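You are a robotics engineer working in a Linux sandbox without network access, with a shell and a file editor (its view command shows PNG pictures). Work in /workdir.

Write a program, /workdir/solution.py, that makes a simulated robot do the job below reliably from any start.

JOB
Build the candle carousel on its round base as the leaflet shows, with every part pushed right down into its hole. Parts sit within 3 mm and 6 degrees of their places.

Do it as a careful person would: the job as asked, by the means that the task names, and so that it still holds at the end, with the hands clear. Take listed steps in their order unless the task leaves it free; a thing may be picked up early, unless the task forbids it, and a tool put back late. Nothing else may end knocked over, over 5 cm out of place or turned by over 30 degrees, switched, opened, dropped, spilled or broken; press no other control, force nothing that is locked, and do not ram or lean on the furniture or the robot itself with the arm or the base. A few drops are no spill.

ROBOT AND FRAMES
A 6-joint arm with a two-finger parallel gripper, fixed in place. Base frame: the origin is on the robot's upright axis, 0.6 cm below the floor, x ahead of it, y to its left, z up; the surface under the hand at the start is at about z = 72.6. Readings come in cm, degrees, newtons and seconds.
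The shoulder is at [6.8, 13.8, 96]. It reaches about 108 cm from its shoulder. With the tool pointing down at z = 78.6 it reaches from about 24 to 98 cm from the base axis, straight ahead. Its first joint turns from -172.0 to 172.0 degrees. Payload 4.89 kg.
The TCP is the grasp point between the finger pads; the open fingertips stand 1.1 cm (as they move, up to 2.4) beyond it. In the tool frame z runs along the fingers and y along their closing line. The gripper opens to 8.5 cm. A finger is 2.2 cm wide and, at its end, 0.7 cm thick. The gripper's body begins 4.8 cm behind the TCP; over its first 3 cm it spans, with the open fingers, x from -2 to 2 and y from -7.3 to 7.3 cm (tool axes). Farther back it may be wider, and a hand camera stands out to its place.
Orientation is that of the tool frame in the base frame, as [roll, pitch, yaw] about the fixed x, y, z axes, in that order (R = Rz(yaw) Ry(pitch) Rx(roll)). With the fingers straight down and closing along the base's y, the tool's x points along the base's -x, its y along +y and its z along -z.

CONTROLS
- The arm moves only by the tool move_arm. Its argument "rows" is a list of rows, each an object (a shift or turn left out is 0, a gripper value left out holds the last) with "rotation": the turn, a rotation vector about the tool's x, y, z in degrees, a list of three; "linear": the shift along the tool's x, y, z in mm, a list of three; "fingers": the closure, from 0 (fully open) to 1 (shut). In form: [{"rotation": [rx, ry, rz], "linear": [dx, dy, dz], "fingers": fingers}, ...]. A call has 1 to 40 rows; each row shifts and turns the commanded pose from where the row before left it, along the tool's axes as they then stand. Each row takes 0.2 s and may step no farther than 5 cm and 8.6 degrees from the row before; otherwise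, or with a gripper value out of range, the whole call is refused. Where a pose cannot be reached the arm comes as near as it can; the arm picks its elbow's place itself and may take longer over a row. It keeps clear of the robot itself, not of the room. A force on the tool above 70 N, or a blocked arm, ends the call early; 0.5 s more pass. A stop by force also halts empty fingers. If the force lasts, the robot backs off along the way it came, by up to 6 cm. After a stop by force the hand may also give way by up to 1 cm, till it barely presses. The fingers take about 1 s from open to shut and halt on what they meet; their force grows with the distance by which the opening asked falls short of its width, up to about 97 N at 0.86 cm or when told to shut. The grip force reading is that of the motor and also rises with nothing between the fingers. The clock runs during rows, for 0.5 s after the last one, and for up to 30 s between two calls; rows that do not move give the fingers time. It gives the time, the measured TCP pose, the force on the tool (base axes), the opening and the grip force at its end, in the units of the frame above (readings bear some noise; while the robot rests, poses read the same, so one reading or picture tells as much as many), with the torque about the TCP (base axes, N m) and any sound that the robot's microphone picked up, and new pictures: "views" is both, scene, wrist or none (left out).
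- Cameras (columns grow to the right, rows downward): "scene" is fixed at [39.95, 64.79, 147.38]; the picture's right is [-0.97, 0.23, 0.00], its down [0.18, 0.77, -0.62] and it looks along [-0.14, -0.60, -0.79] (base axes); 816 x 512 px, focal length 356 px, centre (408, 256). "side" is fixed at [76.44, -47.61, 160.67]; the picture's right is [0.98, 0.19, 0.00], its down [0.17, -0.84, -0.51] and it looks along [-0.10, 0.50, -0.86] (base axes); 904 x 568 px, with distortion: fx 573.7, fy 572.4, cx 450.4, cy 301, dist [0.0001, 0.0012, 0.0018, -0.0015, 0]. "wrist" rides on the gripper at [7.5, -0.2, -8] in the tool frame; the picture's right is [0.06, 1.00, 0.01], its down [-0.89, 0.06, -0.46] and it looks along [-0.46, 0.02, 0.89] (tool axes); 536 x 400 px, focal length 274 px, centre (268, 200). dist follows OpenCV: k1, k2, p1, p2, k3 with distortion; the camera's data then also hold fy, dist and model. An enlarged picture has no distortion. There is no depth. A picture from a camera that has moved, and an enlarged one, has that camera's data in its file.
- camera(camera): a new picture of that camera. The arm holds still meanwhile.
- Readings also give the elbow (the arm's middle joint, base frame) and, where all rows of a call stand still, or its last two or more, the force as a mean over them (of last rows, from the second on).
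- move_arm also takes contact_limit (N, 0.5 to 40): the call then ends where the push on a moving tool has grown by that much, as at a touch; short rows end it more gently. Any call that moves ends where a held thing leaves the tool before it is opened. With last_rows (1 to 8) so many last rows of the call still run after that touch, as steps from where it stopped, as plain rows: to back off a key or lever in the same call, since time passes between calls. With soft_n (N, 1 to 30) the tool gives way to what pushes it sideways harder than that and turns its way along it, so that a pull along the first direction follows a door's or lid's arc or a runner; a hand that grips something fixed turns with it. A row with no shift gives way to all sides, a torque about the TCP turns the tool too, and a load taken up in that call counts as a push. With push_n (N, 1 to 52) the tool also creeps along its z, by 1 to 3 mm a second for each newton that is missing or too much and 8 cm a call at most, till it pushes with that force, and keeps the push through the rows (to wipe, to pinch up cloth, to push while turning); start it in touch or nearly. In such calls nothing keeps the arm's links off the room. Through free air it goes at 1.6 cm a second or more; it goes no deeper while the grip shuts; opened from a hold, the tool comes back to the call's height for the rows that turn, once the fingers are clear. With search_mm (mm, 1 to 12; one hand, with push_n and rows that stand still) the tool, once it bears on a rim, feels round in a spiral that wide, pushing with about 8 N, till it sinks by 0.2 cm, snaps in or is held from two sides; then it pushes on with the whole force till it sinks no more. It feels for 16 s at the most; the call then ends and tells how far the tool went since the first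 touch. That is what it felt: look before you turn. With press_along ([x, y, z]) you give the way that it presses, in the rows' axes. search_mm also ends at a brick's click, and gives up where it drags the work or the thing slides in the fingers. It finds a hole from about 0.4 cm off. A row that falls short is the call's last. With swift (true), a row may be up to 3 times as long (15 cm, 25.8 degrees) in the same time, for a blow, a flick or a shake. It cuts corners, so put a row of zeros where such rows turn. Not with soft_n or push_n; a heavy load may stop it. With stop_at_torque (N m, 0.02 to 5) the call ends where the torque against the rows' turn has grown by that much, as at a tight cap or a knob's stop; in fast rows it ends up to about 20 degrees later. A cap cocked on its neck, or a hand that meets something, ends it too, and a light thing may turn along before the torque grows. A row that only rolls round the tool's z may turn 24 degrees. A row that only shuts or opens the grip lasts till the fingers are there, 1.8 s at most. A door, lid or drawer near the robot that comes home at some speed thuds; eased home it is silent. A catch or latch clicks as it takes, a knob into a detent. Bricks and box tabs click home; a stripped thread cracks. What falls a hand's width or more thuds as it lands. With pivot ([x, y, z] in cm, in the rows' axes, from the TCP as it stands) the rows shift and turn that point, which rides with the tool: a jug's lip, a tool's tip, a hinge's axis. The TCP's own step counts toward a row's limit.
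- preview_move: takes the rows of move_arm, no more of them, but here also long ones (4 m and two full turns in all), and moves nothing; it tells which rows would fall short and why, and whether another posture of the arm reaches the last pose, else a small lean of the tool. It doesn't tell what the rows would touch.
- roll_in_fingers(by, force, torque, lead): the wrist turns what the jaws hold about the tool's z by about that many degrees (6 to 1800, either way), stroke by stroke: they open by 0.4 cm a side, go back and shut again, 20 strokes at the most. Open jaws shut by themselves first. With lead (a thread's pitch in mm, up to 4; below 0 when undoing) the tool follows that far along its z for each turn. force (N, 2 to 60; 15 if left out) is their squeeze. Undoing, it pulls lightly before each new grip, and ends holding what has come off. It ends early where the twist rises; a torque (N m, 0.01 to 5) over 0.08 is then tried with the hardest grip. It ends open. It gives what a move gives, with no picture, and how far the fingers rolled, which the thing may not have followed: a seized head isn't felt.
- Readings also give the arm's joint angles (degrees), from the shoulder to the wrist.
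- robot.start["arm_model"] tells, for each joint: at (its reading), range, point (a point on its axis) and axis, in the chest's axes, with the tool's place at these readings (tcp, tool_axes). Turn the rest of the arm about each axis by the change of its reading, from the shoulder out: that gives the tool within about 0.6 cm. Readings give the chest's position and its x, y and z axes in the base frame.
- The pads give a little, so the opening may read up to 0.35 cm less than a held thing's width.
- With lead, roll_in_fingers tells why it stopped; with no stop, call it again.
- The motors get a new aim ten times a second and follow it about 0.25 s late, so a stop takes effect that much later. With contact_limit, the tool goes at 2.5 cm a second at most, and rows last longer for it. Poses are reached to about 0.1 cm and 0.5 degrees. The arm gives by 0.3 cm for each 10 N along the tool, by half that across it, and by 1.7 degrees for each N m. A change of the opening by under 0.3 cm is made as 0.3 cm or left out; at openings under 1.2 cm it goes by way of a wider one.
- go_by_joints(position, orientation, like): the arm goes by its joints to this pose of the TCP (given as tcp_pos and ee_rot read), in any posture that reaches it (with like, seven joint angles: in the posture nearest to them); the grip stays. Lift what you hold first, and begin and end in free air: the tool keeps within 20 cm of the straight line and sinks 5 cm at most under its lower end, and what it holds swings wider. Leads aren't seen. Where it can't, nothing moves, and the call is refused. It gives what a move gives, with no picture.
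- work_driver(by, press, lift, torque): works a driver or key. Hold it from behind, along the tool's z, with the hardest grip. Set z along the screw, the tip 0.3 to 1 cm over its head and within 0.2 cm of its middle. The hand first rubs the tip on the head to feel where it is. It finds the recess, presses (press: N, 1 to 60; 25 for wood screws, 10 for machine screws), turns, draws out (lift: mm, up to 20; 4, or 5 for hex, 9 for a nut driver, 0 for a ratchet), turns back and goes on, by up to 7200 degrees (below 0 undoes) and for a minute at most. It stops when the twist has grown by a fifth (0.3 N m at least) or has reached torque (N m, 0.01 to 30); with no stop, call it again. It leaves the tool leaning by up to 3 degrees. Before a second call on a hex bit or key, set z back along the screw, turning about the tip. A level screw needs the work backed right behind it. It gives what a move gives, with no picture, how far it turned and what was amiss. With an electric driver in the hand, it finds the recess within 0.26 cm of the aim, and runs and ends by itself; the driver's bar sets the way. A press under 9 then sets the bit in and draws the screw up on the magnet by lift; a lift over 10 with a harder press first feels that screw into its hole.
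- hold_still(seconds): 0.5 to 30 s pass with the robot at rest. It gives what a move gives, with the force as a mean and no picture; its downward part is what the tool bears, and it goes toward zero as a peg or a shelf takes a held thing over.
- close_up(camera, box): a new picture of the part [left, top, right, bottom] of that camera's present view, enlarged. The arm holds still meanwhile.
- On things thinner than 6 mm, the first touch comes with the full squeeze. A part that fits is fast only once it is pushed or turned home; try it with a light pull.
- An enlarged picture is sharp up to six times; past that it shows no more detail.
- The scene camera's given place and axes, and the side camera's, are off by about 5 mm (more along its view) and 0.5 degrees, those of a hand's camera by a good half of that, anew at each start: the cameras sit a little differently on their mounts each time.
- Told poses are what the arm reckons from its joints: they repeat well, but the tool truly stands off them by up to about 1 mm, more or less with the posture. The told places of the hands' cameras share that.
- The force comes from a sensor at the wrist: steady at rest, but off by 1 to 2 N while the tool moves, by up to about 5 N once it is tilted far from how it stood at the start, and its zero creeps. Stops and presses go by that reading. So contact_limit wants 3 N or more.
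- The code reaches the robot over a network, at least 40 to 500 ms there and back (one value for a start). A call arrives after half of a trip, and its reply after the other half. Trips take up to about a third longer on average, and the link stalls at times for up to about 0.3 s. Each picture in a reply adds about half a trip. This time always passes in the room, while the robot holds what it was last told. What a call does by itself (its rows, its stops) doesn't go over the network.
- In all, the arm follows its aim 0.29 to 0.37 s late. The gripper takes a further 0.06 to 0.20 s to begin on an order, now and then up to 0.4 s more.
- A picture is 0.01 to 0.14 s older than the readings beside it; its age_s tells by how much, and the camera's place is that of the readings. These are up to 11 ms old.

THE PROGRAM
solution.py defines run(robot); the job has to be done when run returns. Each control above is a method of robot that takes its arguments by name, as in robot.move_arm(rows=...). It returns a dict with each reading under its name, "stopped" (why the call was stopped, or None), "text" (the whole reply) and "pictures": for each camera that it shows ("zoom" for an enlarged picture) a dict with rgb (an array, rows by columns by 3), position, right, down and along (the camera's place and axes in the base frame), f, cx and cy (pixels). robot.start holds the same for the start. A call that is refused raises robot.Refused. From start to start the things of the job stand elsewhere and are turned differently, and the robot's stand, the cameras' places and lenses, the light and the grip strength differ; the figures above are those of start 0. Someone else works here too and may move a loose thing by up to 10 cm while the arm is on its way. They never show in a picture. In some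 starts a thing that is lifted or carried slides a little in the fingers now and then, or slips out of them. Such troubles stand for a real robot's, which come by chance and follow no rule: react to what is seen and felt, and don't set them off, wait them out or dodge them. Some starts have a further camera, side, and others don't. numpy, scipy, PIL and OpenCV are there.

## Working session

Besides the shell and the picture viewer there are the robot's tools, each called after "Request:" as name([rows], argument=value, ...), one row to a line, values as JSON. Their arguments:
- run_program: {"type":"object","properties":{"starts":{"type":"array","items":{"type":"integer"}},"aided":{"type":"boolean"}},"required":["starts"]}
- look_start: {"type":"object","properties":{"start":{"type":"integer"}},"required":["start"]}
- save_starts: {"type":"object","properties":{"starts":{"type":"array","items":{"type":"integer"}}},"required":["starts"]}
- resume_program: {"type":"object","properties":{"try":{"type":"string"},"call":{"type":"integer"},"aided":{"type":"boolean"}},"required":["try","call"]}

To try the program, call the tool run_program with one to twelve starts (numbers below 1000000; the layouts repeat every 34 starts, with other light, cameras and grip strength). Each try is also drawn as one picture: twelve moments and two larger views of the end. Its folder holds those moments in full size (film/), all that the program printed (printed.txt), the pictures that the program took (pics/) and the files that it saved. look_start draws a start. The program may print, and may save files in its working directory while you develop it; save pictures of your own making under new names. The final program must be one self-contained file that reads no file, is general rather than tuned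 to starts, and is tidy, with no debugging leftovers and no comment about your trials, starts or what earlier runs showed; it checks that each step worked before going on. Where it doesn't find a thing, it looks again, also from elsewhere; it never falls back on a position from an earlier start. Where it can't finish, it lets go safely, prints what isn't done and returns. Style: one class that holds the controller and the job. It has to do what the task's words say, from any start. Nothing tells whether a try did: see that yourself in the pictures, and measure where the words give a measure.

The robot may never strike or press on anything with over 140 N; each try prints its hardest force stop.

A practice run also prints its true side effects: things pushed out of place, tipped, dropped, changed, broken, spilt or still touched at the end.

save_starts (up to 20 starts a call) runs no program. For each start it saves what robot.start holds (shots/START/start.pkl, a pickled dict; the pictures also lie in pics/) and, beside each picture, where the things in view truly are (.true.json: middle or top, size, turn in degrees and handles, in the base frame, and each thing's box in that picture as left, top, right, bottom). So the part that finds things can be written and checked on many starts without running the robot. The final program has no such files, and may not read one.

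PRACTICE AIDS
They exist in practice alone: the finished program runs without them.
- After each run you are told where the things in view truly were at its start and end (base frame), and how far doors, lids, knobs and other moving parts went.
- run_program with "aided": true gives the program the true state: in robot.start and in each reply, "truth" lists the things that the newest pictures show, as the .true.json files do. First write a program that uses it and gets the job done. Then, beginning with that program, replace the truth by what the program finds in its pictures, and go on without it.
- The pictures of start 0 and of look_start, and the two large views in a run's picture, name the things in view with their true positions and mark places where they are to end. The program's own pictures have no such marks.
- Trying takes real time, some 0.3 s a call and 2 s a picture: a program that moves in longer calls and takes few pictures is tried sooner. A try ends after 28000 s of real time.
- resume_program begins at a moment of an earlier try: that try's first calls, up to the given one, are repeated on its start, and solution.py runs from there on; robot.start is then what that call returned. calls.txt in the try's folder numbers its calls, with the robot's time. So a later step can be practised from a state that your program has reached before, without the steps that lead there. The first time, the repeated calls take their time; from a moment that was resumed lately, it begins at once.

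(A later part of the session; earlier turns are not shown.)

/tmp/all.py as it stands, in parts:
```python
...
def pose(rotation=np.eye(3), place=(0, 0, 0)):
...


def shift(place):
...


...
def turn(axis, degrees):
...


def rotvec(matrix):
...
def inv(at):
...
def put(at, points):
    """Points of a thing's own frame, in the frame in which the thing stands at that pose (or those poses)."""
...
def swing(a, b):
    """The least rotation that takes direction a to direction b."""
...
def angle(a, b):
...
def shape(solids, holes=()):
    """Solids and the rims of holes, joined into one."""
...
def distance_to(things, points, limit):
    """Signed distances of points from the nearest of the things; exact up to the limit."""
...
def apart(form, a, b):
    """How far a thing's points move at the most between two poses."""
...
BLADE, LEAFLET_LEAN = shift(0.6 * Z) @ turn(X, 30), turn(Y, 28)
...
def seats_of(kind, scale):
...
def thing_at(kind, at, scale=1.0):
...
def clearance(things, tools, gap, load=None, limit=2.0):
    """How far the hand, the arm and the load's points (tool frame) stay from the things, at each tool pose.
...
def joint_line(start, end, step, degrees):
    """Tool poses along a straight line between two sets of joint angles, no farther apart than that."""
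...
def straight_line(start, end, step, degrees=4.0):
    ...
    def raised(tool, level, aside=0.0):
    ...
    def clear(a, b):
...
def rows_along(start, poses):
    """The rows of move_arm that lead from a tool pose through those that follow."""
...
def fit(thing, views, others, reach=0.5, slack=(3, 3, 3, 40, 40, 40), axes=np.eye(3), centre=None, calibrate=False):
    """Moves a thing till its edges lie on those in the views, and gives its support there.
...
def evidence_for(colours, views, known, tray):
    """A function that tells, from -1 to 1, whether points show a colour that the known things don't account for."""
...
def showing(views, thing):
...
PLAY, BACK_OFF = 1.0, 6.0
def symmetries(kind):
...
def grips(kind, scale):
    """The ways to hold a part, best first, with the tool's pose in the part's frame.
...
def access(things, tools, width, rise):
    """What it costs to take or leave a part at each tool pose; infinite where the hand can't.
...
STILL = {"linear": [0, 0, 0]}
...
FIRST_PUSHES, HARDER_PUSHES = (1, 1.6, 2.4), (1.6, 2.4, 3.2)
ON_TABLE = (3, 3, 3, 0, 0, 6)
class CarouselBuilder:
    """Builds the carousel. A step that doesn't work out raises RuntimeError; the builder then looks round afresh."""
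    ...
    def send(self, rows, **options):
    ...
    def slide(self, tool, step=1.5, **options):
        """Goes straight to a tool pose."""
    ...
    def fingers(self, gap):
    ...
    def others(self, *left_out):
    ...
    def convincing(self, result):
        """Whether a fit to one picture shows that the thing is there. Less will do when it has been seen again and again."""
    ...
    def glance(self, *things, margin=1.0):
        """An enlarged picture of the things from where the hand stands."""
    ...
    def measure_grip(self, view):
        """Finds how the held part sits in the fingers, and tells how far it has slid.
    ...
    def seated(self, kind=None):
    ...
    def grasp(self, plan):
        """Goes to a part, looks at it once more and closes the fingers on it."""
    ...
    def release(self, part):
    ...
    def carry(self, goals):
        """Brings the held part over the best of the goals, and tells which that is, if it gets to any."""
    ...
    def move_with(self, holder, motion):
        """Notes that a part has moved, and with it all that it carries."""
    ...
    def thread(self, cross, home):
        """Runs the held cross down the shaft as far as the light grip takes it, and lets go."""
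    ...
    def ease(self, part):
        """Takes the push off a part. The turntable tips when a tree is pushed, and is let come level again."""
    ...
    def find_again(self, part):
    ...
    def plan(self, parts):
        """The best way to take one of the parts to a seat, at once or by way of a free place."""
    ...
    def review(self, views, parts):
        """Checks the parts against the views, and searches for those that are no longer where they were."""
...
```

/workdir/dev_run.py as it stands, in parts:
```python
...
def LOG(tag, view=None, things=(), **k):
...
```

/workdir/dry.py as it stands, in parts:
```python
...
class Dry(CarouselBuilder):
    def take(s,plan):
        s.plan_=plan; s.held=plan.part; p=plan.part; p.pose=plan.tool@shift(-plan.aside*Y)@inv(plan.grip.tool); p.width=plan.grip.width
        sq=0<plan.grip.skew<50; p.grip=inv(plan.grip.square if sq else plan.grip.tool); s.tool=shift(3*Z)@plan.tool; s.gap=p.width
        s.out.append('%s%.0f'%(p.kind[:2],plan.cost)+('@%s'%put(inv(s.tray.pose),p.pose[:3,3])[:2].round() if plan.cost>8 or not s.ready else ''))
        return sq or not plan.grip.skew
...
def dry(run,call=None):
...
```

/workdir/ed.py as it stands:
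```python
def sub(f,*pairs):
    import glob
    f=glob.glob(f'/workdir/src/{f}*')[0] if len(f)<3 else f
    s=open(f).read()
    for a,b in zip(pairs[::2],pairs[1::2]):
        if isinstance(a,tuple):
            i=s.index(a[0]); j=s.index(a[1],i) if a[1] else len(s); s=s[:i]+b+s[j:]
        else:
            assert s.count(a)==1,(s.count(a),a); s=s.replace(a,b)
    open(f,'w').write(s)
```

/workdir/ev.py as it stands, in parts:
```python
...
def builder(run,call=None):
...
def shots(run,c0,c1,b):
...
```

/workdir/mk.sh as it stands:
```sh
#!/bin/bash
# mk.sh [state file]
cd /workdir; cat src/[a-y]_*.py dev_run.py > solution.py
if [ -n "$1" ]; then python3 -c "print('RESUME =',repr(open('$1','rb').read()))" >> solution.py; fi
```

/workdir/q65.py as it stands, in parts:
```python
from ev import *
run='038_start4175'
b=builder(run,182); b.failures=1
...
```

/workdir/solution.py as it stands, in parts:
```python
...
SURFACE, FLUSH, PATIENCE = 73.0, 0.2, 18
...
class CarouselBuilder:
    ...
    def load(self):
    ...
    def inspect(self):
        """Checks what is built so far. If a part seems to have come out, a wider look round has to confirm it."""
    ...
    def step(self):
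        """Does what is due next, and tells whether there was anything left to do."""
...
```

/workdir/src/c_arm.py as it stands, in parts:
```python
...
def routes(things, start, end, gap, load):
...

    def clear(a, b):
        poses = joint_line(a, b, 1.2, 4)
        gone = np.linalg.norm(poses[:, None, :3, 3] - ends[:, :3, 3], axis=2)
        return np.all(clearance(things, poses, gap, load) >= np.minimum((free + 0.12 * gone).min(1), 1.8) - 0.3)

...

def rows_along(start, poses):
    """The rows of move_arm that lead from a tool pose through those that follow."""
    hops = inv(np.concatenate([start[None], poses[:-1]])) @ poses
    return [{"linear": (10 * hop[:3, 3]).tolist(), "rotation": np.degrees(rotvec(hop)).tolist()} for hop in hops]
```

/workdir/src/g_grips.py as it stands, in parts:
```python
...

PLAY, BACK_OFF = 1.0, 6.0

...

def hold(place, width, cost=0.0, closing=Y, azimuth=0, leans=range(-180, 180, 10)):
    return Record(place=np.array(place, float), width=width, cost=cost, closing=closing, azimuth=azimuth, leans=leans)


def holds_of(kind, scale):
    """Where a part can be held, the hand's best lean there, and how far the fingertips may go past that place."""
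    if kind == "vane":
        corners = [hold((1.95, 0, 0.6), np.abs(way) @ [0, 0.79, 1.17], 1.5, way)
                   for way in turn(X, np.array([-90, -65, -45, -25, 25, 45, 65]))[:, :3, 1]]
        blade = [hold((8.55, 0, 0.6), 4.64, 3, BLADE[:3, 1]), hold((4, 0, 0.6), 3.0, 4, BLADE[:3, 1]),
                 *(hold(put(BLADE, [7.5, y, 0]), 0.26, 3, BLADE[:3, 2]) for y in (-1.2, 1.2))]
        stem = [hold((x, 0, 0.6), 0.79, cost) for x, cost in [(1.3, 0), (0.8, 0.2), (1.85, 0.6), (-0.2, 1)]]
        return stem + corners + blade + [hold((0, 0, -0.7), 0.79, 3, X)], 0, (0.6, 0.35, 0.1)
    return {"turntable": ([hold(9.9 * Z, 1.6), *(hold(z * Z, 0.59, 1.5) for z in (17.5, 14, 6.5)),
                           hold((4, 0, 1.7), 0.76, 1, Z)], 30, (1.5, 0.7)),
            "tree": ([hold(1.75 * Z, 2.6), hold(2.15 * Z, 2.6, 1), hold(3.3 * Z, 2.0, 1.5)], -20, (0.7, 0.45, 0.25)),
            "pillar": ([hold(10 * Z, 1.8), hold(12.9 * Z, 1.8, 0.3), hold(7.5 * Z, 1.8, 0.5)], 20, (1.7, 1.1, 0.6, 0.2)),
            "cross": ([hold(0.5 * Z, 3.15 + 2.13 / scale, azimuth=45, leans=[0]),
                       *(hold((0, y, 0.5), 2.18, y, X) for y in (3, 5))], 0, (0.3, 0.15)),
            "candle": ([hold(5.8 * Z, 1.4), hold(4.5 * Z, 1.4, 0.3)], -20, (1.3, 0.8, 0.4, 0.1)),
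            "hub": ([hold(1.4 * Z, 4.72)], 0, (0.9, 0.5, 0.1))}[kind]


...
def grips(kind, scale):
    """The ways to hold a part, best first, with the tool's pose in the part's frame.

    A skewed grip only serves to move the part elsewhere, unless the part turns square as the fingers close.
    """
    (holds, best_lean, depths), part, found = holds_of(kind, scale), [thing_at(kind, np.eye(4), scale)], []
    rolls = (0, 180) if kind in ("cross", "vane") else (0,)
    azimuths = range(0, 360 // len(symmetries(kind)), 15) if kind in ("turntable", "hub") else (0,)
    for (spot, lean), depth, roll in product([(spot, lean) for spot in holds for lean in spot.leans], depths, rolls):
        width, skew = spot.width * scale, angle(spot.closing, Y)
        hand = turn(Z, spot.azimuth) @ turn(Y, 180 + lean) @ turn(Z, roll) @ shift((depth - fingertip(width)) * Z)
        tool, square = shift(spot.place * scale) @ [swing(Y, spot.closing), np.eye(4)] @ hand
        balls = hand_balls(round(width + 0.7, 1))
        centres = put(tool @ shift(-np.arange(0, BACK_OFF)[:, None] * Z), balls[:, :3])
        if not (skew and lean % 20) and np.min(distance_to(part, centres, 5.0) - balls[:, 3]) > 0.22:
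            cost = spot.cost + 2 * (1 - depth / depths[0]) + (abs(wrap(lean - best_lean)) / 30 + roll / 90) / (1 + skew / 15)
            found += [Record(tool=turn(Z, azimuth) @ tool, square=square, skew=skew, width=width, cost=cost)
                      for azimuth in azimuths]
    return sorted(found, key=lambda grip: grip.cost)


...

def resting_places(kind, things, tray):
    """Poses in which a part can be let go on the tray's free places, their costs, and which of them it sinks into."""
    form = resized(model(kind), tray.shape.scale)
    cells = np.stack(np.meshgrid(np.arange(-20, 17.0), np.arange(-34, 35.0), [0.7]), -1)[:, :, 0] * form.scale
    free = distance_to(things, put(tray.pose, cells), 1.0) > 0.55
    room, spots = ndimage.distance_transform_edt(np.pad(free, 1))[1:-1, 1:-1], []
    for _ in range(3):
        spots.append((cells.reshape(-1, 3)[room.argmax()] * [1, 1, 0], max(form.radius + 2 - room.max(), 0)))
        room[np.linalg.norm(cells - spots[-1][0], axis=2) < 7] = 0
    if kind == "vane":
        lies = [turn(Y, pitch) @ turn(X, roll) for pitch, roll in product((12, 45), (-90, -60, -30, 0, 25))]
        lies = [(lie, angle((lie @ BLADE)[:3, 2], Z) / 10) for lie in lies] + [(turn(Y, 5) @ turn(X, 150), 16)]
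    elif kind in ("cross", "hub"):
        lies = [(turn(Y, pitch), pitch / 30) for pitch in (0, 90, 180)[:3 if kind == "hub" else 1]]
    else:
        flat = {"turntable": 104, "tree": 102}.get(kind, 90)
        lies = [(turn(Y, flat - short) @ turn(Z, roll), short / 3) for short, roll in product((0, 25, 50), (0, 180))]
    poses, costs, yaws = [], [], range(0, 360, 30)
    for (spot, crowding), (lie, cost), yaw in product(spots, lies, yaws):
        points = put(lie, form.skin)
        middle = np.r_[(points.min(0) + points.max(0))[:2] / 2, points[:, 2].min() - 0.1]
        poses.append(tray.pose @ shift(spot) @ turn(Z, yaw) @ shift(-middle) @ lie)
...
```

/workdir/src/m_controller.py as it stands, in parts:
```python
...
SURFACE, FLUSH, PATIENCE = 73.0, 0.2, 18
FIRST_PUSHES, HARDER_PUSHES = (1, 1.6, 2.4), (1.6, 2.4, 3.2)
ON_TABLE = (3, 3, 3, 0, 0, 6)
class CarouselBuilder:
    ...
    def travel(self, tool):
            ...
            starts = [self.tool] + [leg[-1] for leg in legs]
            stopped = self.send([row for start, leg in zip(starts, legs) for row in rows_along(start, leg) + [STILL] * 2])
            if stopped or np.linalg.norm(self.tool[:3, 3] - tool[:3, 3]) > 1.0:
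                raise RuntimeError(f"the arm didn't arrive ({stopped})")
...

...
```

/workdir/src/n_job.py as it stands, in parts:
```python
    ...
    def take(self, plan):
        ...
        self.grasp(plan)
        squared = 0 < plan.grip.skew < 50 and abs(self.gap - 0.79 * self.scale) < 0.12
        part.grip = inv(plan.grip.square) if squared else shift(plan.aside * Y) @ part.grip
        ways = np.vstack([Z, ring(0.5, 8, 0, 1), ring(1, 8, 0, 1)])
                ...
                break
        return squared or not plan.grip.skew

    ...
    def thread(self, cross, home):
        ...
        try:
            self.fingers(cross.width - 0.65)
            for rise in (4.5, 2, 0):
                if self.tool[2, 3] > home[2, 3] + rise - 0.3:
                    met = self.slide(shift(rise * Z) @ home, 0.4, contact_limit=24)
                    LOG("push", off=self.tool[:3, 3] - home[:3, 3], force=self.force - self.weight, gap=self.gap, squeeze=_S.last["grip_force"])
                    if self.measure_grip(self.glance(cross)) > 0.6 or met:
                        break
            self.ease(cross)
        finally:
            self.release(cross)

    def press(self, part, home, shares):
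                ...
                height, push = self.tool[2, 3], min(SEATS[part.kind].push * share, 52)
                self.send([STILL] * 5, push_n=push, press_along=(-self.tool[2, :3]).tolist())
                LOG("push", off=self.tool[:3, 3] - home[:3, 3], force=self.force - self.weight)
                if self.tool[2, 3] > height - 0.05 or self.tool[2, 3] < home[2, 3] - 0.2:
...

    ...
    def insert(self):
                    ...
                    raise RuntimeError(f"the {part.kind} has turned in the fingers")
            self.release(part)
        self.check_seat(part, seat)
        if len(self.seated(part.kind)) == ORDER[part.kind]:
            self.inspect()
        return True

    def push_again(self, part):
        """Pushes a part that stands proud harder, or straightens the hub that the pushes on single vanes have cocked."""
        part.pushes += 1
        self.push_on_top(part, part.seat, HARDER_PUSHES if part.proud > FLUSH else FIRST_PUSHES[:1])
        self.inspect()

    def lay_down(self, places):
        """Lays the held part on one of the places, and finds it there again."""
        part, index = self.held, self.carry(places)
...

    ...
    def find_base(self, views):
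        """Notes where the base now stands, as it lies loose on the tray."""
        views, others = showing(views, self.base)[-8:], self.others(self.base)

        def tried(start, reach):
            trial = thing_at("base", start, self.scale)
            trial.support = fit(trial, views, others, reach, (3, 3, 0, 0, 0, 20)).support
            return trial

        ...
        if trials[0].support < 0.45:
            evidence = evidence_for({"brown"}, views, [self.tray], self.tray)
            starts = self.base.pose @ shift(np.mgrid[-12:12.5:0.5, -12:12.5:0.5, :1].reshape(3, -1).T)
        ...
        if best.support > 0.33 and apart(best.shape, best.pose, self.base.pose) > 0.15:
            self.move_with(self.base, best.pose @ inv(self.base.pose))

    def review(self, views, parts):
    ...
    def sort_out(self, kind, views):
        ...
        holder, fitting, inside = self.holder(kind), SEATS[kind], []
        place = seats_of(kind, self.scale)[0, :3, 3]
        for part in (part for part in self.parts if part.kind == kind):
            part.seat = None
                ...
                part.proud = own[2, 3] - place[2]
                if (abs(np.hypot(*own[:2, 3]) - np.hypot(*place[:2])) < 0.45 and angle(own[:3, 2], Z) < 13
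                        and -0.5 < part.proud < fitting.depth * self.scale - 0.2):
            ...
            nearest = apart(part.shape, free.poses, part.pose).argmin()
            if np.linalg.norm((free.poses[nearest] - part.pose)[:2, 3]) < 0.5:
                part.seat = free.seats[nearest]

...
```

```bash
cd /workdir && python3 - <<'E'
from ed import sub
# cross
sub('n','''                    if self.measure_grip(self.glance(cross)) > 0.6 or met:
                        break
            self.ease(cross)
        finally:
            self.release(cross)
''','''                    if self.measure_grip(self.glance(cross)) > 0.35 or met:
                        break
            self.ease(cross)
        finally:
            self.release(cross)
        seen = thing_at("cross", cross.pose, self.scale)
        view = self.glance(cross)
        if self.convincing(fit(seen, [view], self.others(cross), 1.0, (0.3, 0.3, 0, 1, 1, 15))):
            LOG("NOTE", view, [seen], move=(seen.pose - cross.pose)[:3, 3], turn=np.degrees(rotvec(seen.pose @ inv(cross.pose))))
            cross.pose = seen.pose

    def line_up(self, cross):
        """Takes the cross where it hangs on the shaft, and brings its holes over the pillars."""
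        grip = grips("cross", self.scale)[0]
        tools = cross.pose @ symmetries("cross") @ grip.tool
        self.grasp(Record(part=cross, grip=grip, tool=tools[access(self.others(cross), tools, grip.width, 0).argmin()]))
        self.thread(cross, self.base.pose @ cross.seat @ inv(cross.grip))

    def level_with(self, home):
        """The pose right over a tool pose, at the tool's present height."""
        return shift((self.tool - home)[2, 3] * Z) @ home
''',
'''            self.fingers(cross.width - 0.65)
''','''            self.fingers(cross.width - 0.65)
            self.slide(self.level_with(home), 0.2, contact_limit=8)
''',
'''                self.send([STILL] * 5, push_n=push, press_along=(-self.tool[2, :3]).tolist())
''','''                rows = [STILL] * 5
                if part.kind == "cross" and height > home[2, 3] + OVER_PINS:
                    # The arm gives sideways under the push, and the shaft alone doesn't guide the cross.
                    rows = rows_along(self.tool, straight_line(self.tool, self.level_with(home), 0.2)) + rows[2:]
                self.send(rows, push_n=push, press_along=(-self.tool[2, :3]).tolist())
''',
'''        part.pushes += 1
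''','''        part.pushes += 1
        if part.kind == "cross" and part.proud > OVER_PINS:
            self.line_up(part)
''',
'''        place = seats_of(kind, self.scale)[0, :3, 3]
''','''        place, play = seats_of(kind, self.scale)[0, :3, 3], 1.3 if kind == "cross" else 0.5
''','np.hypot(*place[:2])) < 0.45 and','np.hypot(*place[:2])) < play and',
'''- part.pose)[:2, 3]) < 0.5:''','''- part.pose)[:2, 3]) < play:''',
# tray
'''            self.move_with(self.base, best.pose @ inv(self.base.pose))
''','''            motion = best.pose @ inv(self.base.pose)
            self.move_with(self.base, motion)
            self.follow_tray(views, motion)

    def follow_tray(self, views, motion):
        """Finds out whether the tray, with the parts on it, has shared a motion of the base."""
        trials = [thing_at("tray", at, self.scale) for at in (self.tray.pose, motion @ self.tray.pose)]
        stayed, moved = (fit(trial, views, self.seated(), reach, ON_TABLE).support for trial, reach in zip(trials, (0.3, 1.5)))
        LOG("NOTE", stayed=stayed, moved=moved, by=apart(self.tray.shape, self.tray.pose, trials[1].pose))
        if moved > max(stayed - 0.02, 0.3):
            for part in self.parts:
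                spot = np.r_[put(part.pose, part.shape.middle)[:2], self.tray.pose[2, 3] - 0.3]
                if part.seat is None and distance_to([self.tray], spot[None], 1.0)[0] < 0:
                    part.pose = trials[1].pose @ inv(self.tray.pose) @ part.pose
            self.tray.pose = trials[1].pose
''',
'''        views, others = showing(views, self.base)[-8:], self.others(self.base)
''','''        near, others = showing(views, self.base)[-8:], self.others(self.base)
''','''fit(trial, views, others, reach, (3, 3, 0, 0, 0, 20))''','''fit(trial, near, others, reach, (3, 3, 0, 0, 0, 20))''',
'''evidence_for({"brown"}, views, [self.tray], self.tray)''','''evidence_for({"brown"}, near, [self.tray], self.tray)''',
# squaring
'''        squared = 0 < plan.grip.skew < 50 and abs(self.gap - 0.79 * self.scale) < 0.12
''','''        squared = plan.grip.square is not None and abs(self.gap - plan.grip.square_width) < 0.12
''','''        return squared or not plan.grip.skew''','''        return squared and plan.grip.skew < 50 or not plan.grip.skew''',
# laying down
('''        """Lays the held part on one of the places, and''','''        self.release(part)
        self.find_again(part)

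    def drag'''),'''        """Lays the held part on one of the places, or else on a free place just as it is held, and finds it there."""
        part = self.held
        as_held = resting_places(part.kind, self.others(), self.tray, [(pose(part.pose[:3, :3]), 0)])
        for short, goals in product((0, 0.7, 1.5, 3), (places, as_held)):
            goals = Record(**{**vars(goals), "poses": shift(short * Z) @ goals.poses})
            index = self.carry(goals)
            if index is not None:
                break
        else:
            raise RuntimeError(f"there is no way to lay the {part.kind} down")
        self.slide(shift(-(0.15 + short) * Z) @ goals.poses[index] @ inv(part.grip), 0.25, contact_limit=3)
''')
sub('g','''def resting_places(kind, things, tray):''','''def lies_of(kind):
    """The ways in which a part can be turned when it is let go on a flat place, each with its cost."""
    if kind == "vane":
        lies = [turn(Y, pitch) @ turn(X, roll) for pitch, roll in product((12, 45), (-90, -60, -30, 0, 25))]
        return [(lie, angle((lie @ BLADE)[:3, 2], Z) / 10) for lie in lies] + [(turn(Y, 5) @ turn(X, 150), 16)]
    if kind in ("cross", "hub"):
        return [(turn(Y, pitch), pitch / 30) for pitch in (0, 90, 180)[:3 if kind == "hub" else 1]]
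    flat = {"turntable": 104, "tree": 102}.get(kind, 90)
    return [(turn(Y, flat - short) @ turn(Z, roll), short / 3) for short, roll in product((0, 25, 50), (0, 180))]


def resting_places(kind, things, tray, lies=None):''',
('''    if kind == "vane":
        lies = [turn(Y, pitch) @ turn(X, roll) for pitch, roll in product((12, 45), (-90, -60, -30, 0, 25))]
        lies = [(lie''','''    poses, costs, yaws'''),'',
'poses, costs, yaws = [], [], range(0, 360, 30)','poses, costs, lies, yaws = [], [], lies or lies_of(kind), range(0, 360, 30)',
'''def hold(place, width, cost=0.0, closing=Y, azimuth=0, leans=range(-180, 180, 10)):
    return Record(place=np.array(place, float), width=width, cost=cost, closing=closing, azimuth=azimuth, leans=leans)
''','''def hold(place, width, cost=0.0, closing=Y, azimuth=0, leans=range(-180, 180, 10), square=None):
    return Record(place=np.array(place, float), width=width, cost=cost, closing=closing, azimuth=azimuth, leans=leans,
                  square=square)
''',
'''hold((1.95, 0, 0.6), np.abs(way) @ [0, 0.79, 1.17], 1.5, way)
''','''hold((1.95, 0, 0.6), np.abs(way) @ STEM, 1.5, way, square=Y if way[1] > 0.5 else np.sign(way) * Z)
''',
'PLAY, BACK_OFF = 1.0, 6.0','PLAY, BACK_OFF, STEM = 1.0, 6.0, np.array([0, 0.79, 1.17])',
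'''        tool, square = shift(spot.place * scale) @ [swing(Y, spot.closing), np.eye(4)] @ hand
''','''        flat = spot.closing if spot.square is None else spot.square
        tool, square = shift(spot.place * scale) @ swing(Y, np.stack([spot.closing, flat])) @ hand
''',
'''            found += [Record(tool=turn(Z, azimuth) @ tool, square=square, skew=skew, width=width, cost=cost)
''','''            square = None if spot.square is None else Record(tool=square, width=np.abs(flat) @ STEM * scale)
            found += [Record(tool=turn(Z, azimuth) @ tool, square=square, skew=skew, width=width, cost=cost)
''')
sub('n','''        squared = plan.grip.square is not None and abs(self.gap - plan.grip.square_width) < 0.12
        part.grip = inv(plan.grip.square) if''','''        squared = plan.grip.square and abs(self.gap - plan.grip.square.width) < 0.12
        part.grip = inv(plan.grip.square.tool) if''')
sub('m','''FIRST_PUSHES, HARDER''','''OVER_PINS = 1.3
FIRST_PUSHES, HARDER''',
'''            stopped = self.send([row for start, leg in zip(starts, legs) for row in rows_along(start, leg) + [STILL] * 2])
''','''            rows = [row for start, leg in zip(starts, legs) for row in rows_along(start, leg) + [STILL] * 2]
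            stopped = self.send(rows, contact_limit=15) if self.held and self.unsure else self.send(rows)
''')
sub('c',('''    def clear(a, b):''','''def rows_along'''),'''    def clear(a, b, margin):
        poses = joint_line(a, b, 1.2, 4)
        gone = np.linalg.norm(poses[:, None, :3, 3] - ends[:, :3, 3], axis=2)
        aside = np.linalg.norm(poses[:, None, :2, 3] - ends[:, :2, 3], axis=2)
        wanted = np.maximum(np.minimum((free + 0.12 * gone).min(1), 1.8), np.minimum((free + aside / 2).min(1), margin))
        return np.all(clearance(things, poses, gap, load, max(margin, 2.0)) >= wanted - 0.3)

    plain = [[]] + [[raised(tool, lowest + rise) for tool in ends] for rise in range(4, 44, 4)]
    winding = [[raised(tool, lowest + rise, 7.0) for tool in ends] for rise in np.tile(np.linspace(5, 40, 30), 3)]
    # A load may sag or turn in the fingers, so it gets a wide berth where there is room for that.
    for margin, vias in [*product([4.5] if load is not None else [], plain), *product([-np.inf], plain + winding)]:
        stops = [first, *vias, last]
        if all(clear(a, b, margin) for a, b in zip(stops, stops[1:])):
            yield stops


''')
sub('/workdir/dry.py','plan.grip.square if sq','plan.grip.square.tool if sq','sq=0<plan.grip.skew<50;','sq=plan.grip.square and plan.grip.skew<50;')
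E
grep -n "square" src/*.py | cut -c1-160
cat > q66.py <<'E'
from ev import *
run='038_start4175'
b=builder(run,215); b.failures=2
views=shots(run,215,281,b)
CarouselBuilder.review.__globals__['LOG']=lambda t,*a,**k: print(t,k) if t!='review' or k['support']<.4 else 0
t0=time.time(); b.review(views,b.parts); print(time.time()-t0)
for p in b.parts:
    if p.kind in('vane','tree'): print(p.kind,put(inv(b.tray.pose)@p.pose,p.shape.middle).round(1))
E
export OMP_NUM_THREADS=1; python3 q66.py & python3 q65.py > /tmp/o; wait; cat /tmp/o
```

```text
src/a_geometry.py:229:    squares = np.einsum("ij,ij->i", flat, flat)
src/a_geometry.py:235:        near = np.flatnonzero(squares - flat @ (2 * middle) + middle @ middle < (form.radius + limit) ** 2)
src/g_grips.py:13:def hold(place, width, cost=0.0, closing=Y, azimuth=0, leans=range(-180, 180, 10), square=None):
src/g_grips.py:15:                  square=square)
src/g_grips.py:21:        corners = [hold((1.95, 0, 0.6), np.abs(way) @ STEM, 1.5, way, square=Y if way[1] > 0.5 else np.sign(way) * Z)
src/g_grips.py:55:    A skewed grip only serves to move the part elsewhere, unless the part turns square as the fingers close.
src/g_grips.py:63:        flat = spot.closing if spot.square is None else spot.square
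src/g_grips.py:64:        tool, square = shift(spot.place * scale) @ swing(Y, np.stack([spot.closing, flat])) @ hand
src/g_grips.py:69:            square = None if spot.square is None else Record(tool=square, width=np.abs(flat) @ STEM * scale)
src/g_grips.py:70:            found += [Record(tool=turn(Z, azimuth) @ tool, square=square, skew=skew, width=width, cost=cost)
src/n_job.py:176:        """Picks a part up, and tells whether it sits squarely in the fingers."""
src/n_job.py:180:        squared = plan.grip.square and abs(self.gap - plan.grip.square.width) < 0.12
src/n_job.py:181:        part.grip = inv(plan.grip.square.tool) if squared else shift(plan.aside * Y) @ part.grip
src/n_job.py:190:        return squared and plan.grip.skew < 50 or not plan.grip.skew
NOTE {'stayed': np.float64(0.259096301965985), 'moved': np.float64(0.6114090674288984), 'by': np.float64(4.148834421930062)}
review {'kind': 'tree', 'support': np.float64(0.06830719759656705), 'samples': 2266, 'moved': np.float64(0.7358871677342904)}
review {'kind': 'tree', 'support': np.float64(0.069600147631379), 'samples': 1955, 'moved': np.float64(0.6058815866604277)}
review {'kind': 'vane', 'support': np.float64(0.20897577062132378), 'samples': 1024, 'moved': np.float64(1.0680586717512377)}
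review {'kind': 'vane', 'support': np.float64(0.08859500673253097), 'samples': 2769, 'moved': np.float64(1.1525317336218286)}
sorted {'proud': '', 'parts': 20}
33.728379011154175
tree [-22.6   0.9   2.2]
vane [-3.6 26.4  0.7]
vane [15.2 29.1  0.4]
vane [ 6.7 27.4  2.3]
vane [-4.8 42.1 -0.1]
tree [-0.8 19.3  1.8]
tree [-13.4  -4.3   1.1]
vane [  0.4 -14.9   0.7]
vane [-21.8  27.6   0.3]
[16.1 10.4 10.7] 7 [ 19.  40.  82. 124.  84.  66.] [2.9]
[16.4 10.3 13.4] 7 [ 19.  39.  80. 121.  84.  66.] [3.9]
[16.6 10.2 16.1] 7 [ 19.  37.  78. 117.  84.  66.] [5.1]
[16.7 10.2 18.9] 7 [ 19.  36.  76. 114.  84.  66.] [6.]
[16.6 10.2 21.6] 7 [ 19.  34.  74. 111.  84.  66.] [6.]
[16.4 10.3 24.3] 7 [ 19.  33.  72. 107.  84.  66.] [6.]
[16.1 10.4 27. ] 7 [ 19.  32.  70. 104.  84.  66.] [6.]
[15.6 10.5 29.7] 7 [ 19.  30.  68. 101.  84.  66.] [6.]
[15.6  7.7 29.3] 10 [ 16.  29.  72. 106.  82.  68.] [6.]
[15.3  4.9 28.9] 13 [ 13.  27.  76. 112.  79.  71.] [6.]
[14.8  2.1 28.6] 17 [ 10.  26.  80. 117.  77.  74.] [6.]
[14.1 -0.7 28.4] 21 [  7.  25.  84. 123.  75.  76.] [6.]
[13.  -3.4 28.2] 24 [  4.  23.  88. 129.  72.  79.] [6.]
[11.8 -6.  28.2] 28 [  1.  22.  92. 134.  70.  82.] [6.]
[10.3 -8.4 28.2] 32 [ -2.  20.  96. 140.  68.  85.] [6.]
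[  8.5 -10.7  28.4] 36 [ -5.  19. 100. 146.  65.  88.] [6.]
[  6.5 -12.7  28.6] 40 [ -9.  17. 105. 152.  63.  91.] [6.]
[  4.3 -14.5  28.9] 44 [-12.  16. 109. 158.  60.  94.] [6.]
[  1.8 -16.   29.3] 48 [-15.  14. 114. 165.  57.  97.] [6.]
[ -0.7 -17.2  29.7] 52 [-19.  13. 118. 171.  55. 100.] [6.]
[ -0.3 -17.8  27.1] 52 [-19.  16. 119. 175.  55. 100.] [6.]
[ -0.  -18.2  24.5] 52 [-19.  20. 119. 179.  55. 100.] [6.]
[  0.2 -18.5  21.8] 52 [-19.  23. 119. 183.  55. 100.] [5.9]
[  0.3 -18.7  19.1] 52 [-19.  27. 120. 187.  55. 100.] [5.8]
[  0.3 -18.7  16.4] 52 [-19.  31. 120. 191.  55. 100.] [5.4]
[  0.2 -18.5  13.7] 52 [-19.  34. 121. 195.  55. 100.] [5.5]
[ -0.  -18.2  11. ] 52 [-19.  38. 121. 199.  55. 100.] [5.6]
[ -0.3 -17.8   8.3] 52 [-19.  41. 121. 203.  55. 100.] [3.6]
[ -0.7 -17.2   5.7] 52 [-19.  45. 122. 207.  55. 100.] [2.1]
31
```

```bash
cd /workdir && python3 - <<'E'
from ed import sub
sub('c',('''    def clear(a, b, margin):''','''def rows_along'''),'''    def clear(a, b, berth):
        poses = joint_line(a, b, 1.2, 4)
        gone = poses[:, None, :3, 3] - ends[:, :3, 3]
        if berth:
            room, at_ends = (distance_to(things, put(tools, load[:40]), berth).min(1) for tools in (poses, ends))
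            if np.any(room < np.minimum((at_ends + 0.4 * np.linalg.norm(gone[..., :2], axis=2)).min(1), berth) - 0.5):
                return False
        wanted = np.minimum((free + 0.12 * np.linalg.norm(gone, axis=2)).min(1), 1.8) - 0.3
        return np.all(clearance(things, poses, gap, load) >= wanted)

    plain = [[]] + [[raised(tool, lowest + rise) for tool in ends] for rise in range(4, 44, 4)]
    winding = [[raised(tool, lowest + rise, 7.0) for tool in ends] for rise in np.tile(np.linspace(5, 40, 30), 3)]
    # A load may sag or turn in the fingers, so it gets a wide berth where there is room for that.
    for berth, vias in [*product([] if load is None else [4.5], plain), *product([0], plain + winding)]:
        stops = [first, *vias, last]
        if all(clear(a, b, berth) for a, b in zip(stops, stops[1:])):
            yield stops


''')
E
export OMP_NUM_THREADS=1; python3 q65.py | awk 'NR%2==1'; ./mk.sh runs/038_start374/state604.pkl; cat >> solution.py <<'E'
def EXP(b):
    b.ready = True
    b.inspect()
    for _ in range(3):
        if b.seated('cross') and b.seated('cross')[0].proud > FLUSH:
            b.step()
E
```

```text
[16.1 10.4 10.7] 7 [ 19.  40.  82. 124.  84.  66.] [2.9]
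[16.6 10.2 16.1] 7 [ 19.  37.  78. 117.  84.  66.] [5.1]
[16.6 10.2 21.6] 7 [ 19.  34.  74. 111.  84.  66.] [6.]
[16.1 10.4 27. ] 7 [ 19.  32.  70. 104.  84.  66.] [6.]
[15.6  7.7 29.3] 10 [ 16.  29.  72. 106.  82.  68.] [6.]
[14.8  2.1 28.6] 17 [ 10.  26.  80. 117.  77.  74.] [6.]
[13.  -3.4 28.2] 24 [  4.  23.  88. 129.  72.  79.] [6.]
[10.3 -8.4 28.2] 32 [ -2.  20.  96. 140.  68.  85.] [6.]
[  6.5 -12.7  28.6] 40 [ -9.  17. 105. 152.  63.  91.] [6.]
[  1.8 -16.   29.3] 48 [-15.  14. 114. 165.  57.  97.] [6.]
[ -0.3 -17.8  27.1] 52 [-19.  16. 119. 175.  55. 100.] [6.]
[  0.2 -18.5  21.8] 52 [-19.  23. 119. 183.  55. 100.] [5.9]
[  0.3 -18.7  16.4] 52 [-19.  31. 120. 191.  55. 100.] [5.4]
[ -0.  -18.2  11. ] 52 [-19.  38. 121. 199.  55. 100.] [5.6]
[ -0.7 -17.2   5.7] 52 [-19.  45. 122. 207.  55. 100.] [2.1]
```

Request:
resume_program(try="038_start374", call=604, aided=true)

```text
start 374: the program ran to its end; ended at 1082 s after 17 calls; force stops 0; side effects: none; picture: runs/039_start374/film.png
truly, at the start (base frame, cm): carousel turntable middle [87.0, -4.5, 83.5], turned -84.0 degrees; small turned tree middle [57.7, -10.7, 76.4], turned -114.0 degrees; small turned tree middle [51.7, -7.4, 75.5], turned -85.0 degrees; small turned tree middle [59.4, 20.5, 76.4], turned 138.0 degrees; turned pillar middle [87.1, -14.4, 81.5], turned -59.0 degrees; turned pillar middle [92.3, -11.3, 81.5], turned 90.0 degrees; turned pillar middle [89.9, -19.0, 81.5], turned -59.0 degrees; turned pillar middle [95.1, -15.8, 81.5], turned 125.0 degrees; carousel cross middle [72.3, -22.8, 73.9], turned 36.0 degrees; thin candle middle [48.7, 10.1, 77.3], turned 103.0 degrees; thin candle middle [53.2, 12.9, 77.3], turned -16.0 degrees; thin candle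 middle [64.7, 22.5, 77.3], turned 4.0 degrees; thin candle middle [70.9, 23.7, 77.3], turned 76.0 degrees; vane hub middle [63.9, -10.9, 75.5], turned 132.0 degrees; wooden vane middle [41.1, 14.1, 74.1], turned -75.0 degrees; wooden vane middle [37.0, 27.8, 74.4], turned 154.0 degrees
truly, at the end (base frame, cm): carousel turntable middle [70.0, 4.5, 84.1], turned -57.0 degrees; small turned tree middle [69.6, 7.6, 78.7], turned -103.0 degrees; small turned tree middle [67.2, 2.9, 78.8], turned -162.0 degrees; small turned tree middle [72.6, 3.1, 78.6], turned -28.0 degrees; turned pillar middle [76.1, 3.0, 81.5], turned -117.0 degrees; turned pillar middle [71.3, 11.0, 81.5], turned 77.0 degrees; turned pillar middle [68.2, -1.8, 81.5], turned -71.0 degrees; turned pillar middle [63.4, 6.1, 81.5], turned 111.0 degrees; carousel cross middle [70.3, 4.4, 89.7], turned 77.0 degrees; thin candle middle [48.7, 10.1, 77.3], turned 103.0 degrees; thin candle middle [53.2, 12.9, 77.3], turned -16.0 degrees; thin candle middle [64.8, 22.5, 77.3], turned 4.0 degrees; thin candle middle [70.9, 23.7, 77.3], turned 76.0 degrees; vane hub middle [64.0, -10.9, 75.5], turned 132.0 degrees; wooden vane middle [41.1, 14.1, 74.1], turned -76.0 degrees; wooden vane middle [37.0, 27.9, 74.4], turned 153.0 degrees
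h, 0).argmin()]))
    ~~~~~~~~~~^^^^^^^^^^^^^^^^^^^^^^^^^^^^^^^^^^^^^^^^^^^^^^^^^^^^^^^^^^^^^^^^^^^^^^^^^^^^^^^^^^^^^^^^^^^^^^^^^^^^^^
  File "solution.py", line 1446, in grasp
    LOG("before", view, [seen], support=result.support, move=seen.pose[:3, 3] - part.pose[:3, 3], tilt=angle(plan.tool[:3, 2], -Z), cost=plan.cost, skew=plan.grip.skew, grip=grip[:3, 3], axis=grip[:3, 2])
                                                                                                                                         ^^^^^^^^^
AttributeError: 'types.SimpleNamespace' object has no attribute 'cost'
```

```bash
cd /workdir && python3 - <<'E'
from ed import sub
sub('n','cost=plan.cost, skew','cost=getattr(plan, "cost", 0.), skew')
sub('c',('''    def clear(a, b, berth):''','''def rows_along'''),'''    def clear(a, b, sag):
        poses = joint_line(a, b, 1.2, 4)
        gone = poses[:, None, :3, 3] - ends[:, :3, 3]
        wanted = np.minimum((free + 0.12 * np.linalg.norm(gone, axis=2)).min(1), 1.8) - 0.3
        if sag:
            sunk = shift(-np.clip(np.linalg.norm(gone[..., :2], axis=2).min(1)[:, None] - 2, 0, sag) * Z) @ poses
            if np.any(distance_to(things, put(sunk, load), 2.0).min(1) < wanted):
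                return False
        return np.all(clearance(things, poses, gap, load) >= wanted)

    plain = [[]] + [[raised(tool, lowest + rise) for tool in ends] for rise in range(4, 44, 4)]
    winding = [[raised(tool, lowest + rise, 7.0) for tool in ends] for rise in np.tile(np.linspace(5, 40, 30), 3)]
    # A load may slide or tip in the fingers, so it is carried higher than it needs to be where that can be done.
    for sag, vias in [*product([] if load is None else [4.0], plain), *product([0], plain + winding)]:
        stops = [first, *vias, last]
        if all(clear(a, b, sag) for a, b in zip(stops, stops[1:])):
            yield stops


''')
E
export OMP_NUM_THREADS=1; python3 q65.py | awk 'NR%2==1'; ./mk.sh runs/038_start374/state604.pkl; cat >> solution.py <<'E'
def EXP(b):
    b.ready = True
    b.inspect()
    for _ in range(3):
        if b.seated('cross') and b.seated('cross')[0].proud > FLUSH:
            b.step()
E
```

```text
[15.7 10.5 10.9] 7 [ 19.  39.  83. 124.  84.  66.] [2.5]
[15.5  7.8 12.9] 10 [ 16.  37.  85. 127.  82.  68.] [4.7]
[14.7  2.2 11.7] 17 [ 10.  36.  91. 139.  77.  74.] [6.]
[12.9 -3.3 11. ] 24 [  4.  36.  98. 151.  72.  79.] [5.]
[10.1 -8.4 11. ] 32 [ -2.  35. 105. 163.  68.  85.] [1.9]
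[  6.3 -12.7  11.6] 40 [ -9.  34. 112. 176.  62.  91.] [3.1]
[  1.8 -16.   12.9] 48 [-16.  33. 119. 190.  57.  97.] [4.1]
[ -0.6 -17.3  11.1] 52 [-19.  37. 123. 200.  55. 100.] [6.]
[ -0.7 -17.2   5.7] 52 [-19.  45. 122. 207.  55. 100.] [2.1]
```

Request:
resume_program(try="038_start374", call=604, aided=true)

```text
start 374: the program ran to its end; ended at 1154 s after 57 calls; force stops 0; side effects: none; picture: runs/040_start374/film.png
truly, at the start (base frame, cm): carousel turntable middle [87.0, -4.5, 83.5], turned -84.0 degrees; small turned tree middle [57.7, -10.7, 76.4], turned -114.0 degrees; small turned tree middle [51.7, -7.4, 75.5], turned -85.0 degrees; small turned tree middle [59.4, 20.5, 76.4], turned 138.0 degrees; turned pillar middle [87.1, -14.4, 81.5], turned -59.0 degrees; turned pillar middle [92.3, -11.3, 81.5], turned 90.0 degrees; turned pillar middle [89.9, -19.0, 81.5], turned -59.0 degrees; turned pillar middle [95.1, -15.8, 81.5], turned 125.0 degrees; carousel cross middle [72.3, -22.8, 73.9], turned 36.0 degrees; thin candle middle [48.7, 10.1, 77.3], turned 103.0 degrees; thin candle middle [53.2, 12.9, 77.3], turned -16.0 degrees; thin candle middle [64.7, 22.5, 77.3], turned 4.0 degrees; thin candle middle [70.9, 23.7, 77.3], turned 76.0 degrees; vane hub middle [63.9, -10.9, 75.5], turned 132.0 degrees; wooden vane middle [41.1, 14.1, 74.1], turned -75.0 degrees; wooden vane middle [37.0, 27.8, 74.4], turned 154.0 degrees
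truly, at the end (base frame, cm): carousel turntable middle [70.4, 7.1, 85.1], turned -54.0 degrees; small turned tree middle [69.9, 9.1, 79.2], turned -100.0 degrees; small turned tree middle [67.7, 4.3, 80.2], turned -160.0 degrees; small turned tree middle [79.1, 19.5, 74.5], turned -17.0 degrees; turned pillar middle [76.1, 3.0, 81.5], turned -118.0 degrees; turned pillar middle [71.5, 12.6, 81.6], turned 76.0 degrees; turned pillar middle [68.2, -1.8, 81.5], turned -73.0 degrees; turned pillar middle [63.7, 7.5, 81.6], turned 107.0 degrees; carousel cross middle [70.6, 7.8, 89.1], turned 79.0 degrees; thin candle middle [48.7, 10.1, 77.3], turned 103.0 degrees; thin candle middle [53.2, 12.9, 77.3], turned -16.0 degrees; thin candle middle [64.8, 22.5, 77.3], turned 4.0 degrees; thin candle middle [70.9, 23.7, 77.3], turned 76.0 degrees; vane hub middle [64.0, -10.9, 75.5], turned 132.0 degrees; wooden vane middle [41.1, 14.1, 74.1], turned -76.0 degrees; wooden vane middle [37.0, 27.9, 74.4], turned 153.0 degrees
```

```bash
cd /workdir; grep -v 'review kind' runs/040_start374/log.txt | cut -c1-200
```

```text
10 c13 sorted proud=tu0.06 tr-0.01 tr-0.02 tr-0.00 pi0.01 pi0.03 pi0.03 pi0.03 cr1.67 parts=20
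11 c17 before support=0.61 move=[-0.01 -0.01 0.00] tilt=0.03 cost=0.00 skew=0.00 grip=[0.00 -0.00 2.21] axis=[-0.00 -0.00 -1.00]
12 c20 shut error=[-0.01 -0.04 -0.09] gap=-0.01 force=[0.31 -1.34 -0.19] squeeze=17.90
13 c23 push off=[0.04 -0.02 0.64] force=[0.29 0.14 14.29] gap=5.11 squeeze=17.20
14 c24 grip slid=True support=[0.16 0.64] move=[-0.60 -0.05 -0.63] turn=[-0.25 0.04 0.77]
15 c25 ease off=-0.04 force=[0.29 -0.16 2.39]
16 c30 NOTE move=[0.04 0.01 0.00] turn=[-0.30 0.21 0.14]
17 c31 NOTE top=1.76 down=1.47
18 c38 push off=[0.11 0.05 1.47] force=[-1.46 0.62 34.95]
19 c39 push off=[0.12 -0.01 1.34] force=[0.67 1.22 37.75]
20 c40 push off=[0.07 -0.01 1.29] force=[1.94 2.02 38.15]
21 c41 push off=[0.00 -0.00 1.28] force=[2.25 1.94 38.33]
22 c42 push off=[0.05 -0.04 0.13] force=[0.70 0.83 41.37]
23 c43 push off=[0.06 -0.01 0.09] force=[-0.69 0.64 51.65]
24 c44 ease off=0.01 force=[1.38 -0.17 10.56]
25 c45 NOTE stopped=stopped in row 4: the held thing left the tool; the commanded pose is now the measured one
27 c57 NOTE stayed=0.57 moved=0.58 by=0.10
37 c57 sorted proud=pi0.03 pi0.03 pi0.27 parts=19
== None 3 call 57 parts 19 real 181 cpu 58
TRUTH tu12 tr11 tr12 tr101 pi0 pi14 pi0 pi12 cr9 ca0 ca0 ca0 ca0 hu0 va31 va37
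```

```bash
cd /workdir && cat > q67.py <<'E'
from ev import *
run='040_start374'
for i in range(len(glob.glob(f'runs/{run}/shot*.pkl'))):
    a=pickle.load(open(f'runs/{run}/shot{i}.pkl','rb')); print(i,a['call'],a['tool'][:3,3].round(1),a['gap'],[(t['centre'],t['tilt']) for t in a['truth'] or [] if 'cross' in t['name']])
E
python3 q67.py; tail -18 runs/040_start374/calls.txt | tr '\n' ';'
```

```text
0 4 [ 63.   24.2 101.3] 1.37 [([70.3, 4.4, 89.7], 0)]
1 7 [ 51.8   5.9 104.2] 1.37 [([70.3, 4.4, 89.7], 0)]
2 10 [ 59.   -9.  104.8] 1.37 [([70.3, 4.4, 89.7], 0)]
3 13 [ 70.6 -11.2 105.7] 1.37 [([70.3, 4.4, 89.7], 0)]
4 17 [70.3  4.4 97.5] 6.19 [([70.3, 4.4, 89.7], 0)]
5 24 [69.7  4.5 90.5] 5.11 [([69.7, 4.5, 89.6], 1)]
6 30 [69.6  4.5 97.5] 6.16 [([69.7, 4.5, 89.6], 1)]
7 48 [ 62.7  22.2 103.1] 1.37 [([70.6, 7.8, 89.1], 9)]
8 51 [ 52.6   3.5 105. ] 1.37 [([70.6, 7.8, 89.1], 9)]
9 54 [ 61.3 -10.4 104.7] 1.37 [([70.6, 7.8, 89.1], 9)]
10 57 [ 74.4  -7.3 101.5] 1.37 [([70.6, 7.8, 89.1], 9)]
644 1129.2 s move_arm;645 1131.2 s move_arm;646 1133.1 s move_arm;647 1135.1 s move_arm;648 1138.1 s move_arm;649 1139.5 s move_arm;650 1139.9 s preview_move;651 1142.4 s move_arm;652 1142.7 s close_up;653 1143.2 s preview_move;654 1146.1 s move_arm;655 1146.4 s close_up;656 1146.8 s preview_move;657 1149.3 s move_arm;658 1149.5 s close_up;659 1150.0 s preview_move;660 1153.3 s move_arm;661 1153.6 s close_up;
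```

View /workdir/runs/040_start374/film.png

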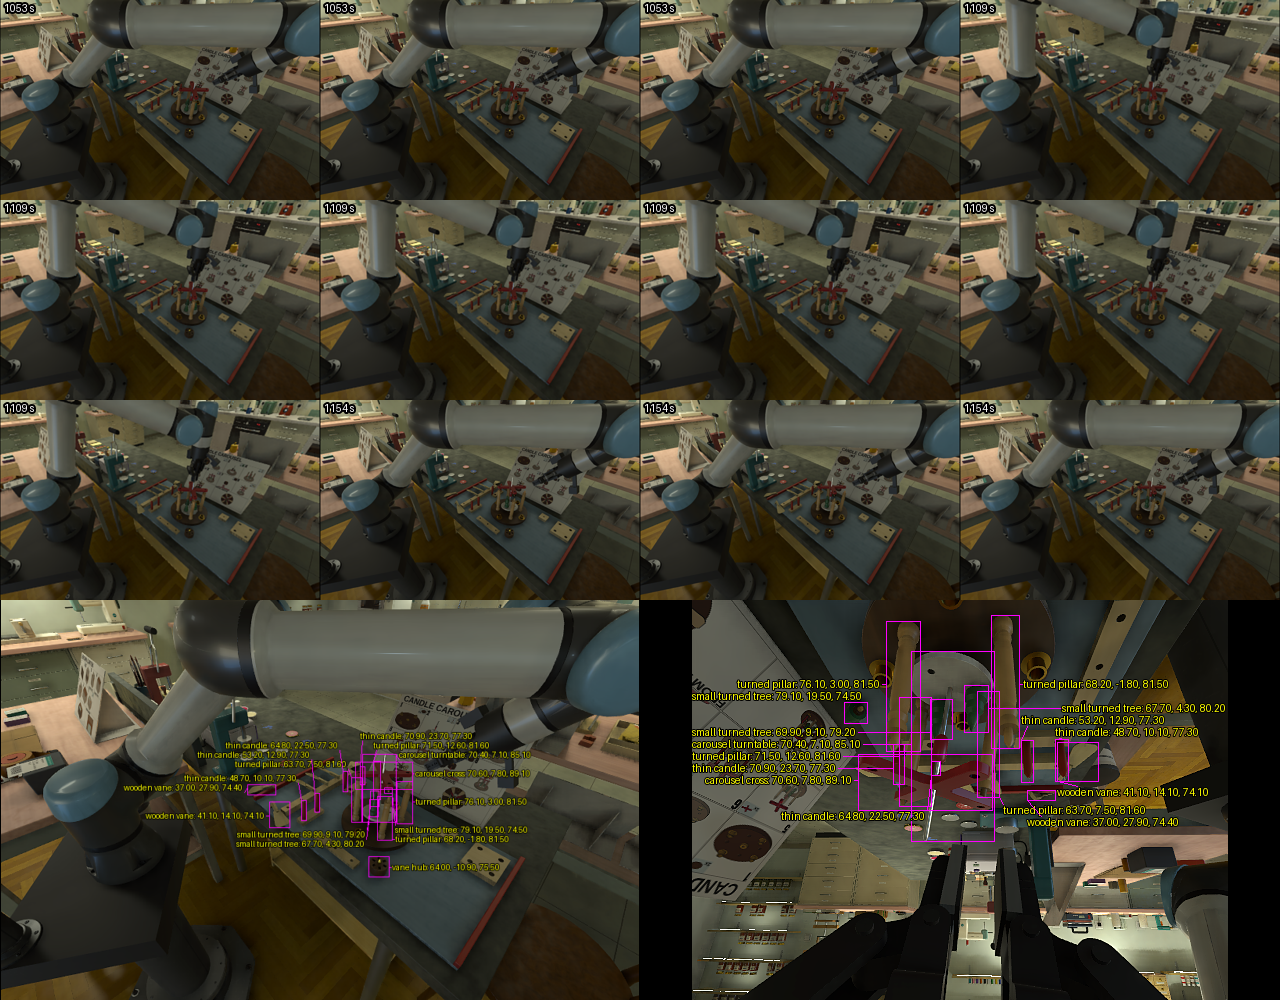

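```bash
cd /workdir && python3 - <<'E'
from ed import sub
sub('m',('''        """Goes straight to a tool pose."""''','''    def fingers('''),'''        """Goes straight to a tool pose, and goes on after a stop that only means that the fingers lost touch."""
        for _ in range(5):
            stopped = self.send(rows_along(self.tool, straight_line(self.tool, tool, step)), **options)
            if LOST_TOUCH not in str(stopped):
                break
        return stopped

''','''or "left the tool" in str(stopped)''','''or LOST_TOUCH in str(stopped)''',
'''STILL = {"linear": [0, 0, 0]}
''','''STILL, LOST_TOUCH = {"linear": [0, 0, 0]}, "left the tool"
''')
sub('c',('''    def clear(a, b, sag):''','''def rows_along'''),'''    def clear(a, b, sag, overlap):
        poses = joint_line(a, b, 0.4, 1.4)
        gone = poses[:, None, :3, 3] - ends[:, :3, 3]
        checked = (np.arange(len(poses)) % 3 == 0) | (np.linalg.norm(gone, axis=2) < 4 - 2 * free).any(1)
        poses, gone = poses[checked], gone[checked]
        wanted = np.minimum((free + 0.12 * np.linalg.norm(gone, axis=2)).min(1), 1.8) - 0.3
        wanted = np.maximum(wanted, -overlap - (np.linalg.norm(gone, axis=2).min(1) < 0.7))
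        if sag:
            sunk = shift(-np.clip(np.linalg.norm(gone[..., :2], axis=2).min(1)[:, None] - 2, 0, sag) * Z) @ poses
            if np.any(distance_to(things, put(sunk, load), 2.0).min(1) < wanted):
                return False
        return np.all(clearance(things, poses, gap, load) >= wanted)

    plain = [[]] + [[raised(tool, lowest + rise) for tool in ends] for rise in range(4, 44, 4)]
    winding = [[raised(tool, lowest + rise, 7.0) for tool in ends] for rise in np.tile(np.linspace(5, 40, 30), 3)]
    # A load may slide or tip in the fingers, so it is carried higher than it needs to be where that can be done.
    sags = [0] if load is None else [4.0, 0]
    for sag, overlap, vias in [*product(sags, [0.15], plain), *product([0], [np.inf], plain + winding)]:
        stops = [first, *vias, last]
        if all(clear(a, b, sag, overlap) for a, b in zip(stops, stops[1:])):
            yield stops


''')
E
./mk.sh runs/038_start374/state604.pkl; cat >> solution.py <<'E'
def EXP(b):
    b.ready = True
    b.inspect()
    for _ in range(3):
        if b.seated('cross') and b.seated('cross')[0].proud > FLUSH:
            b.step()
E
```

```text
(no output)
```

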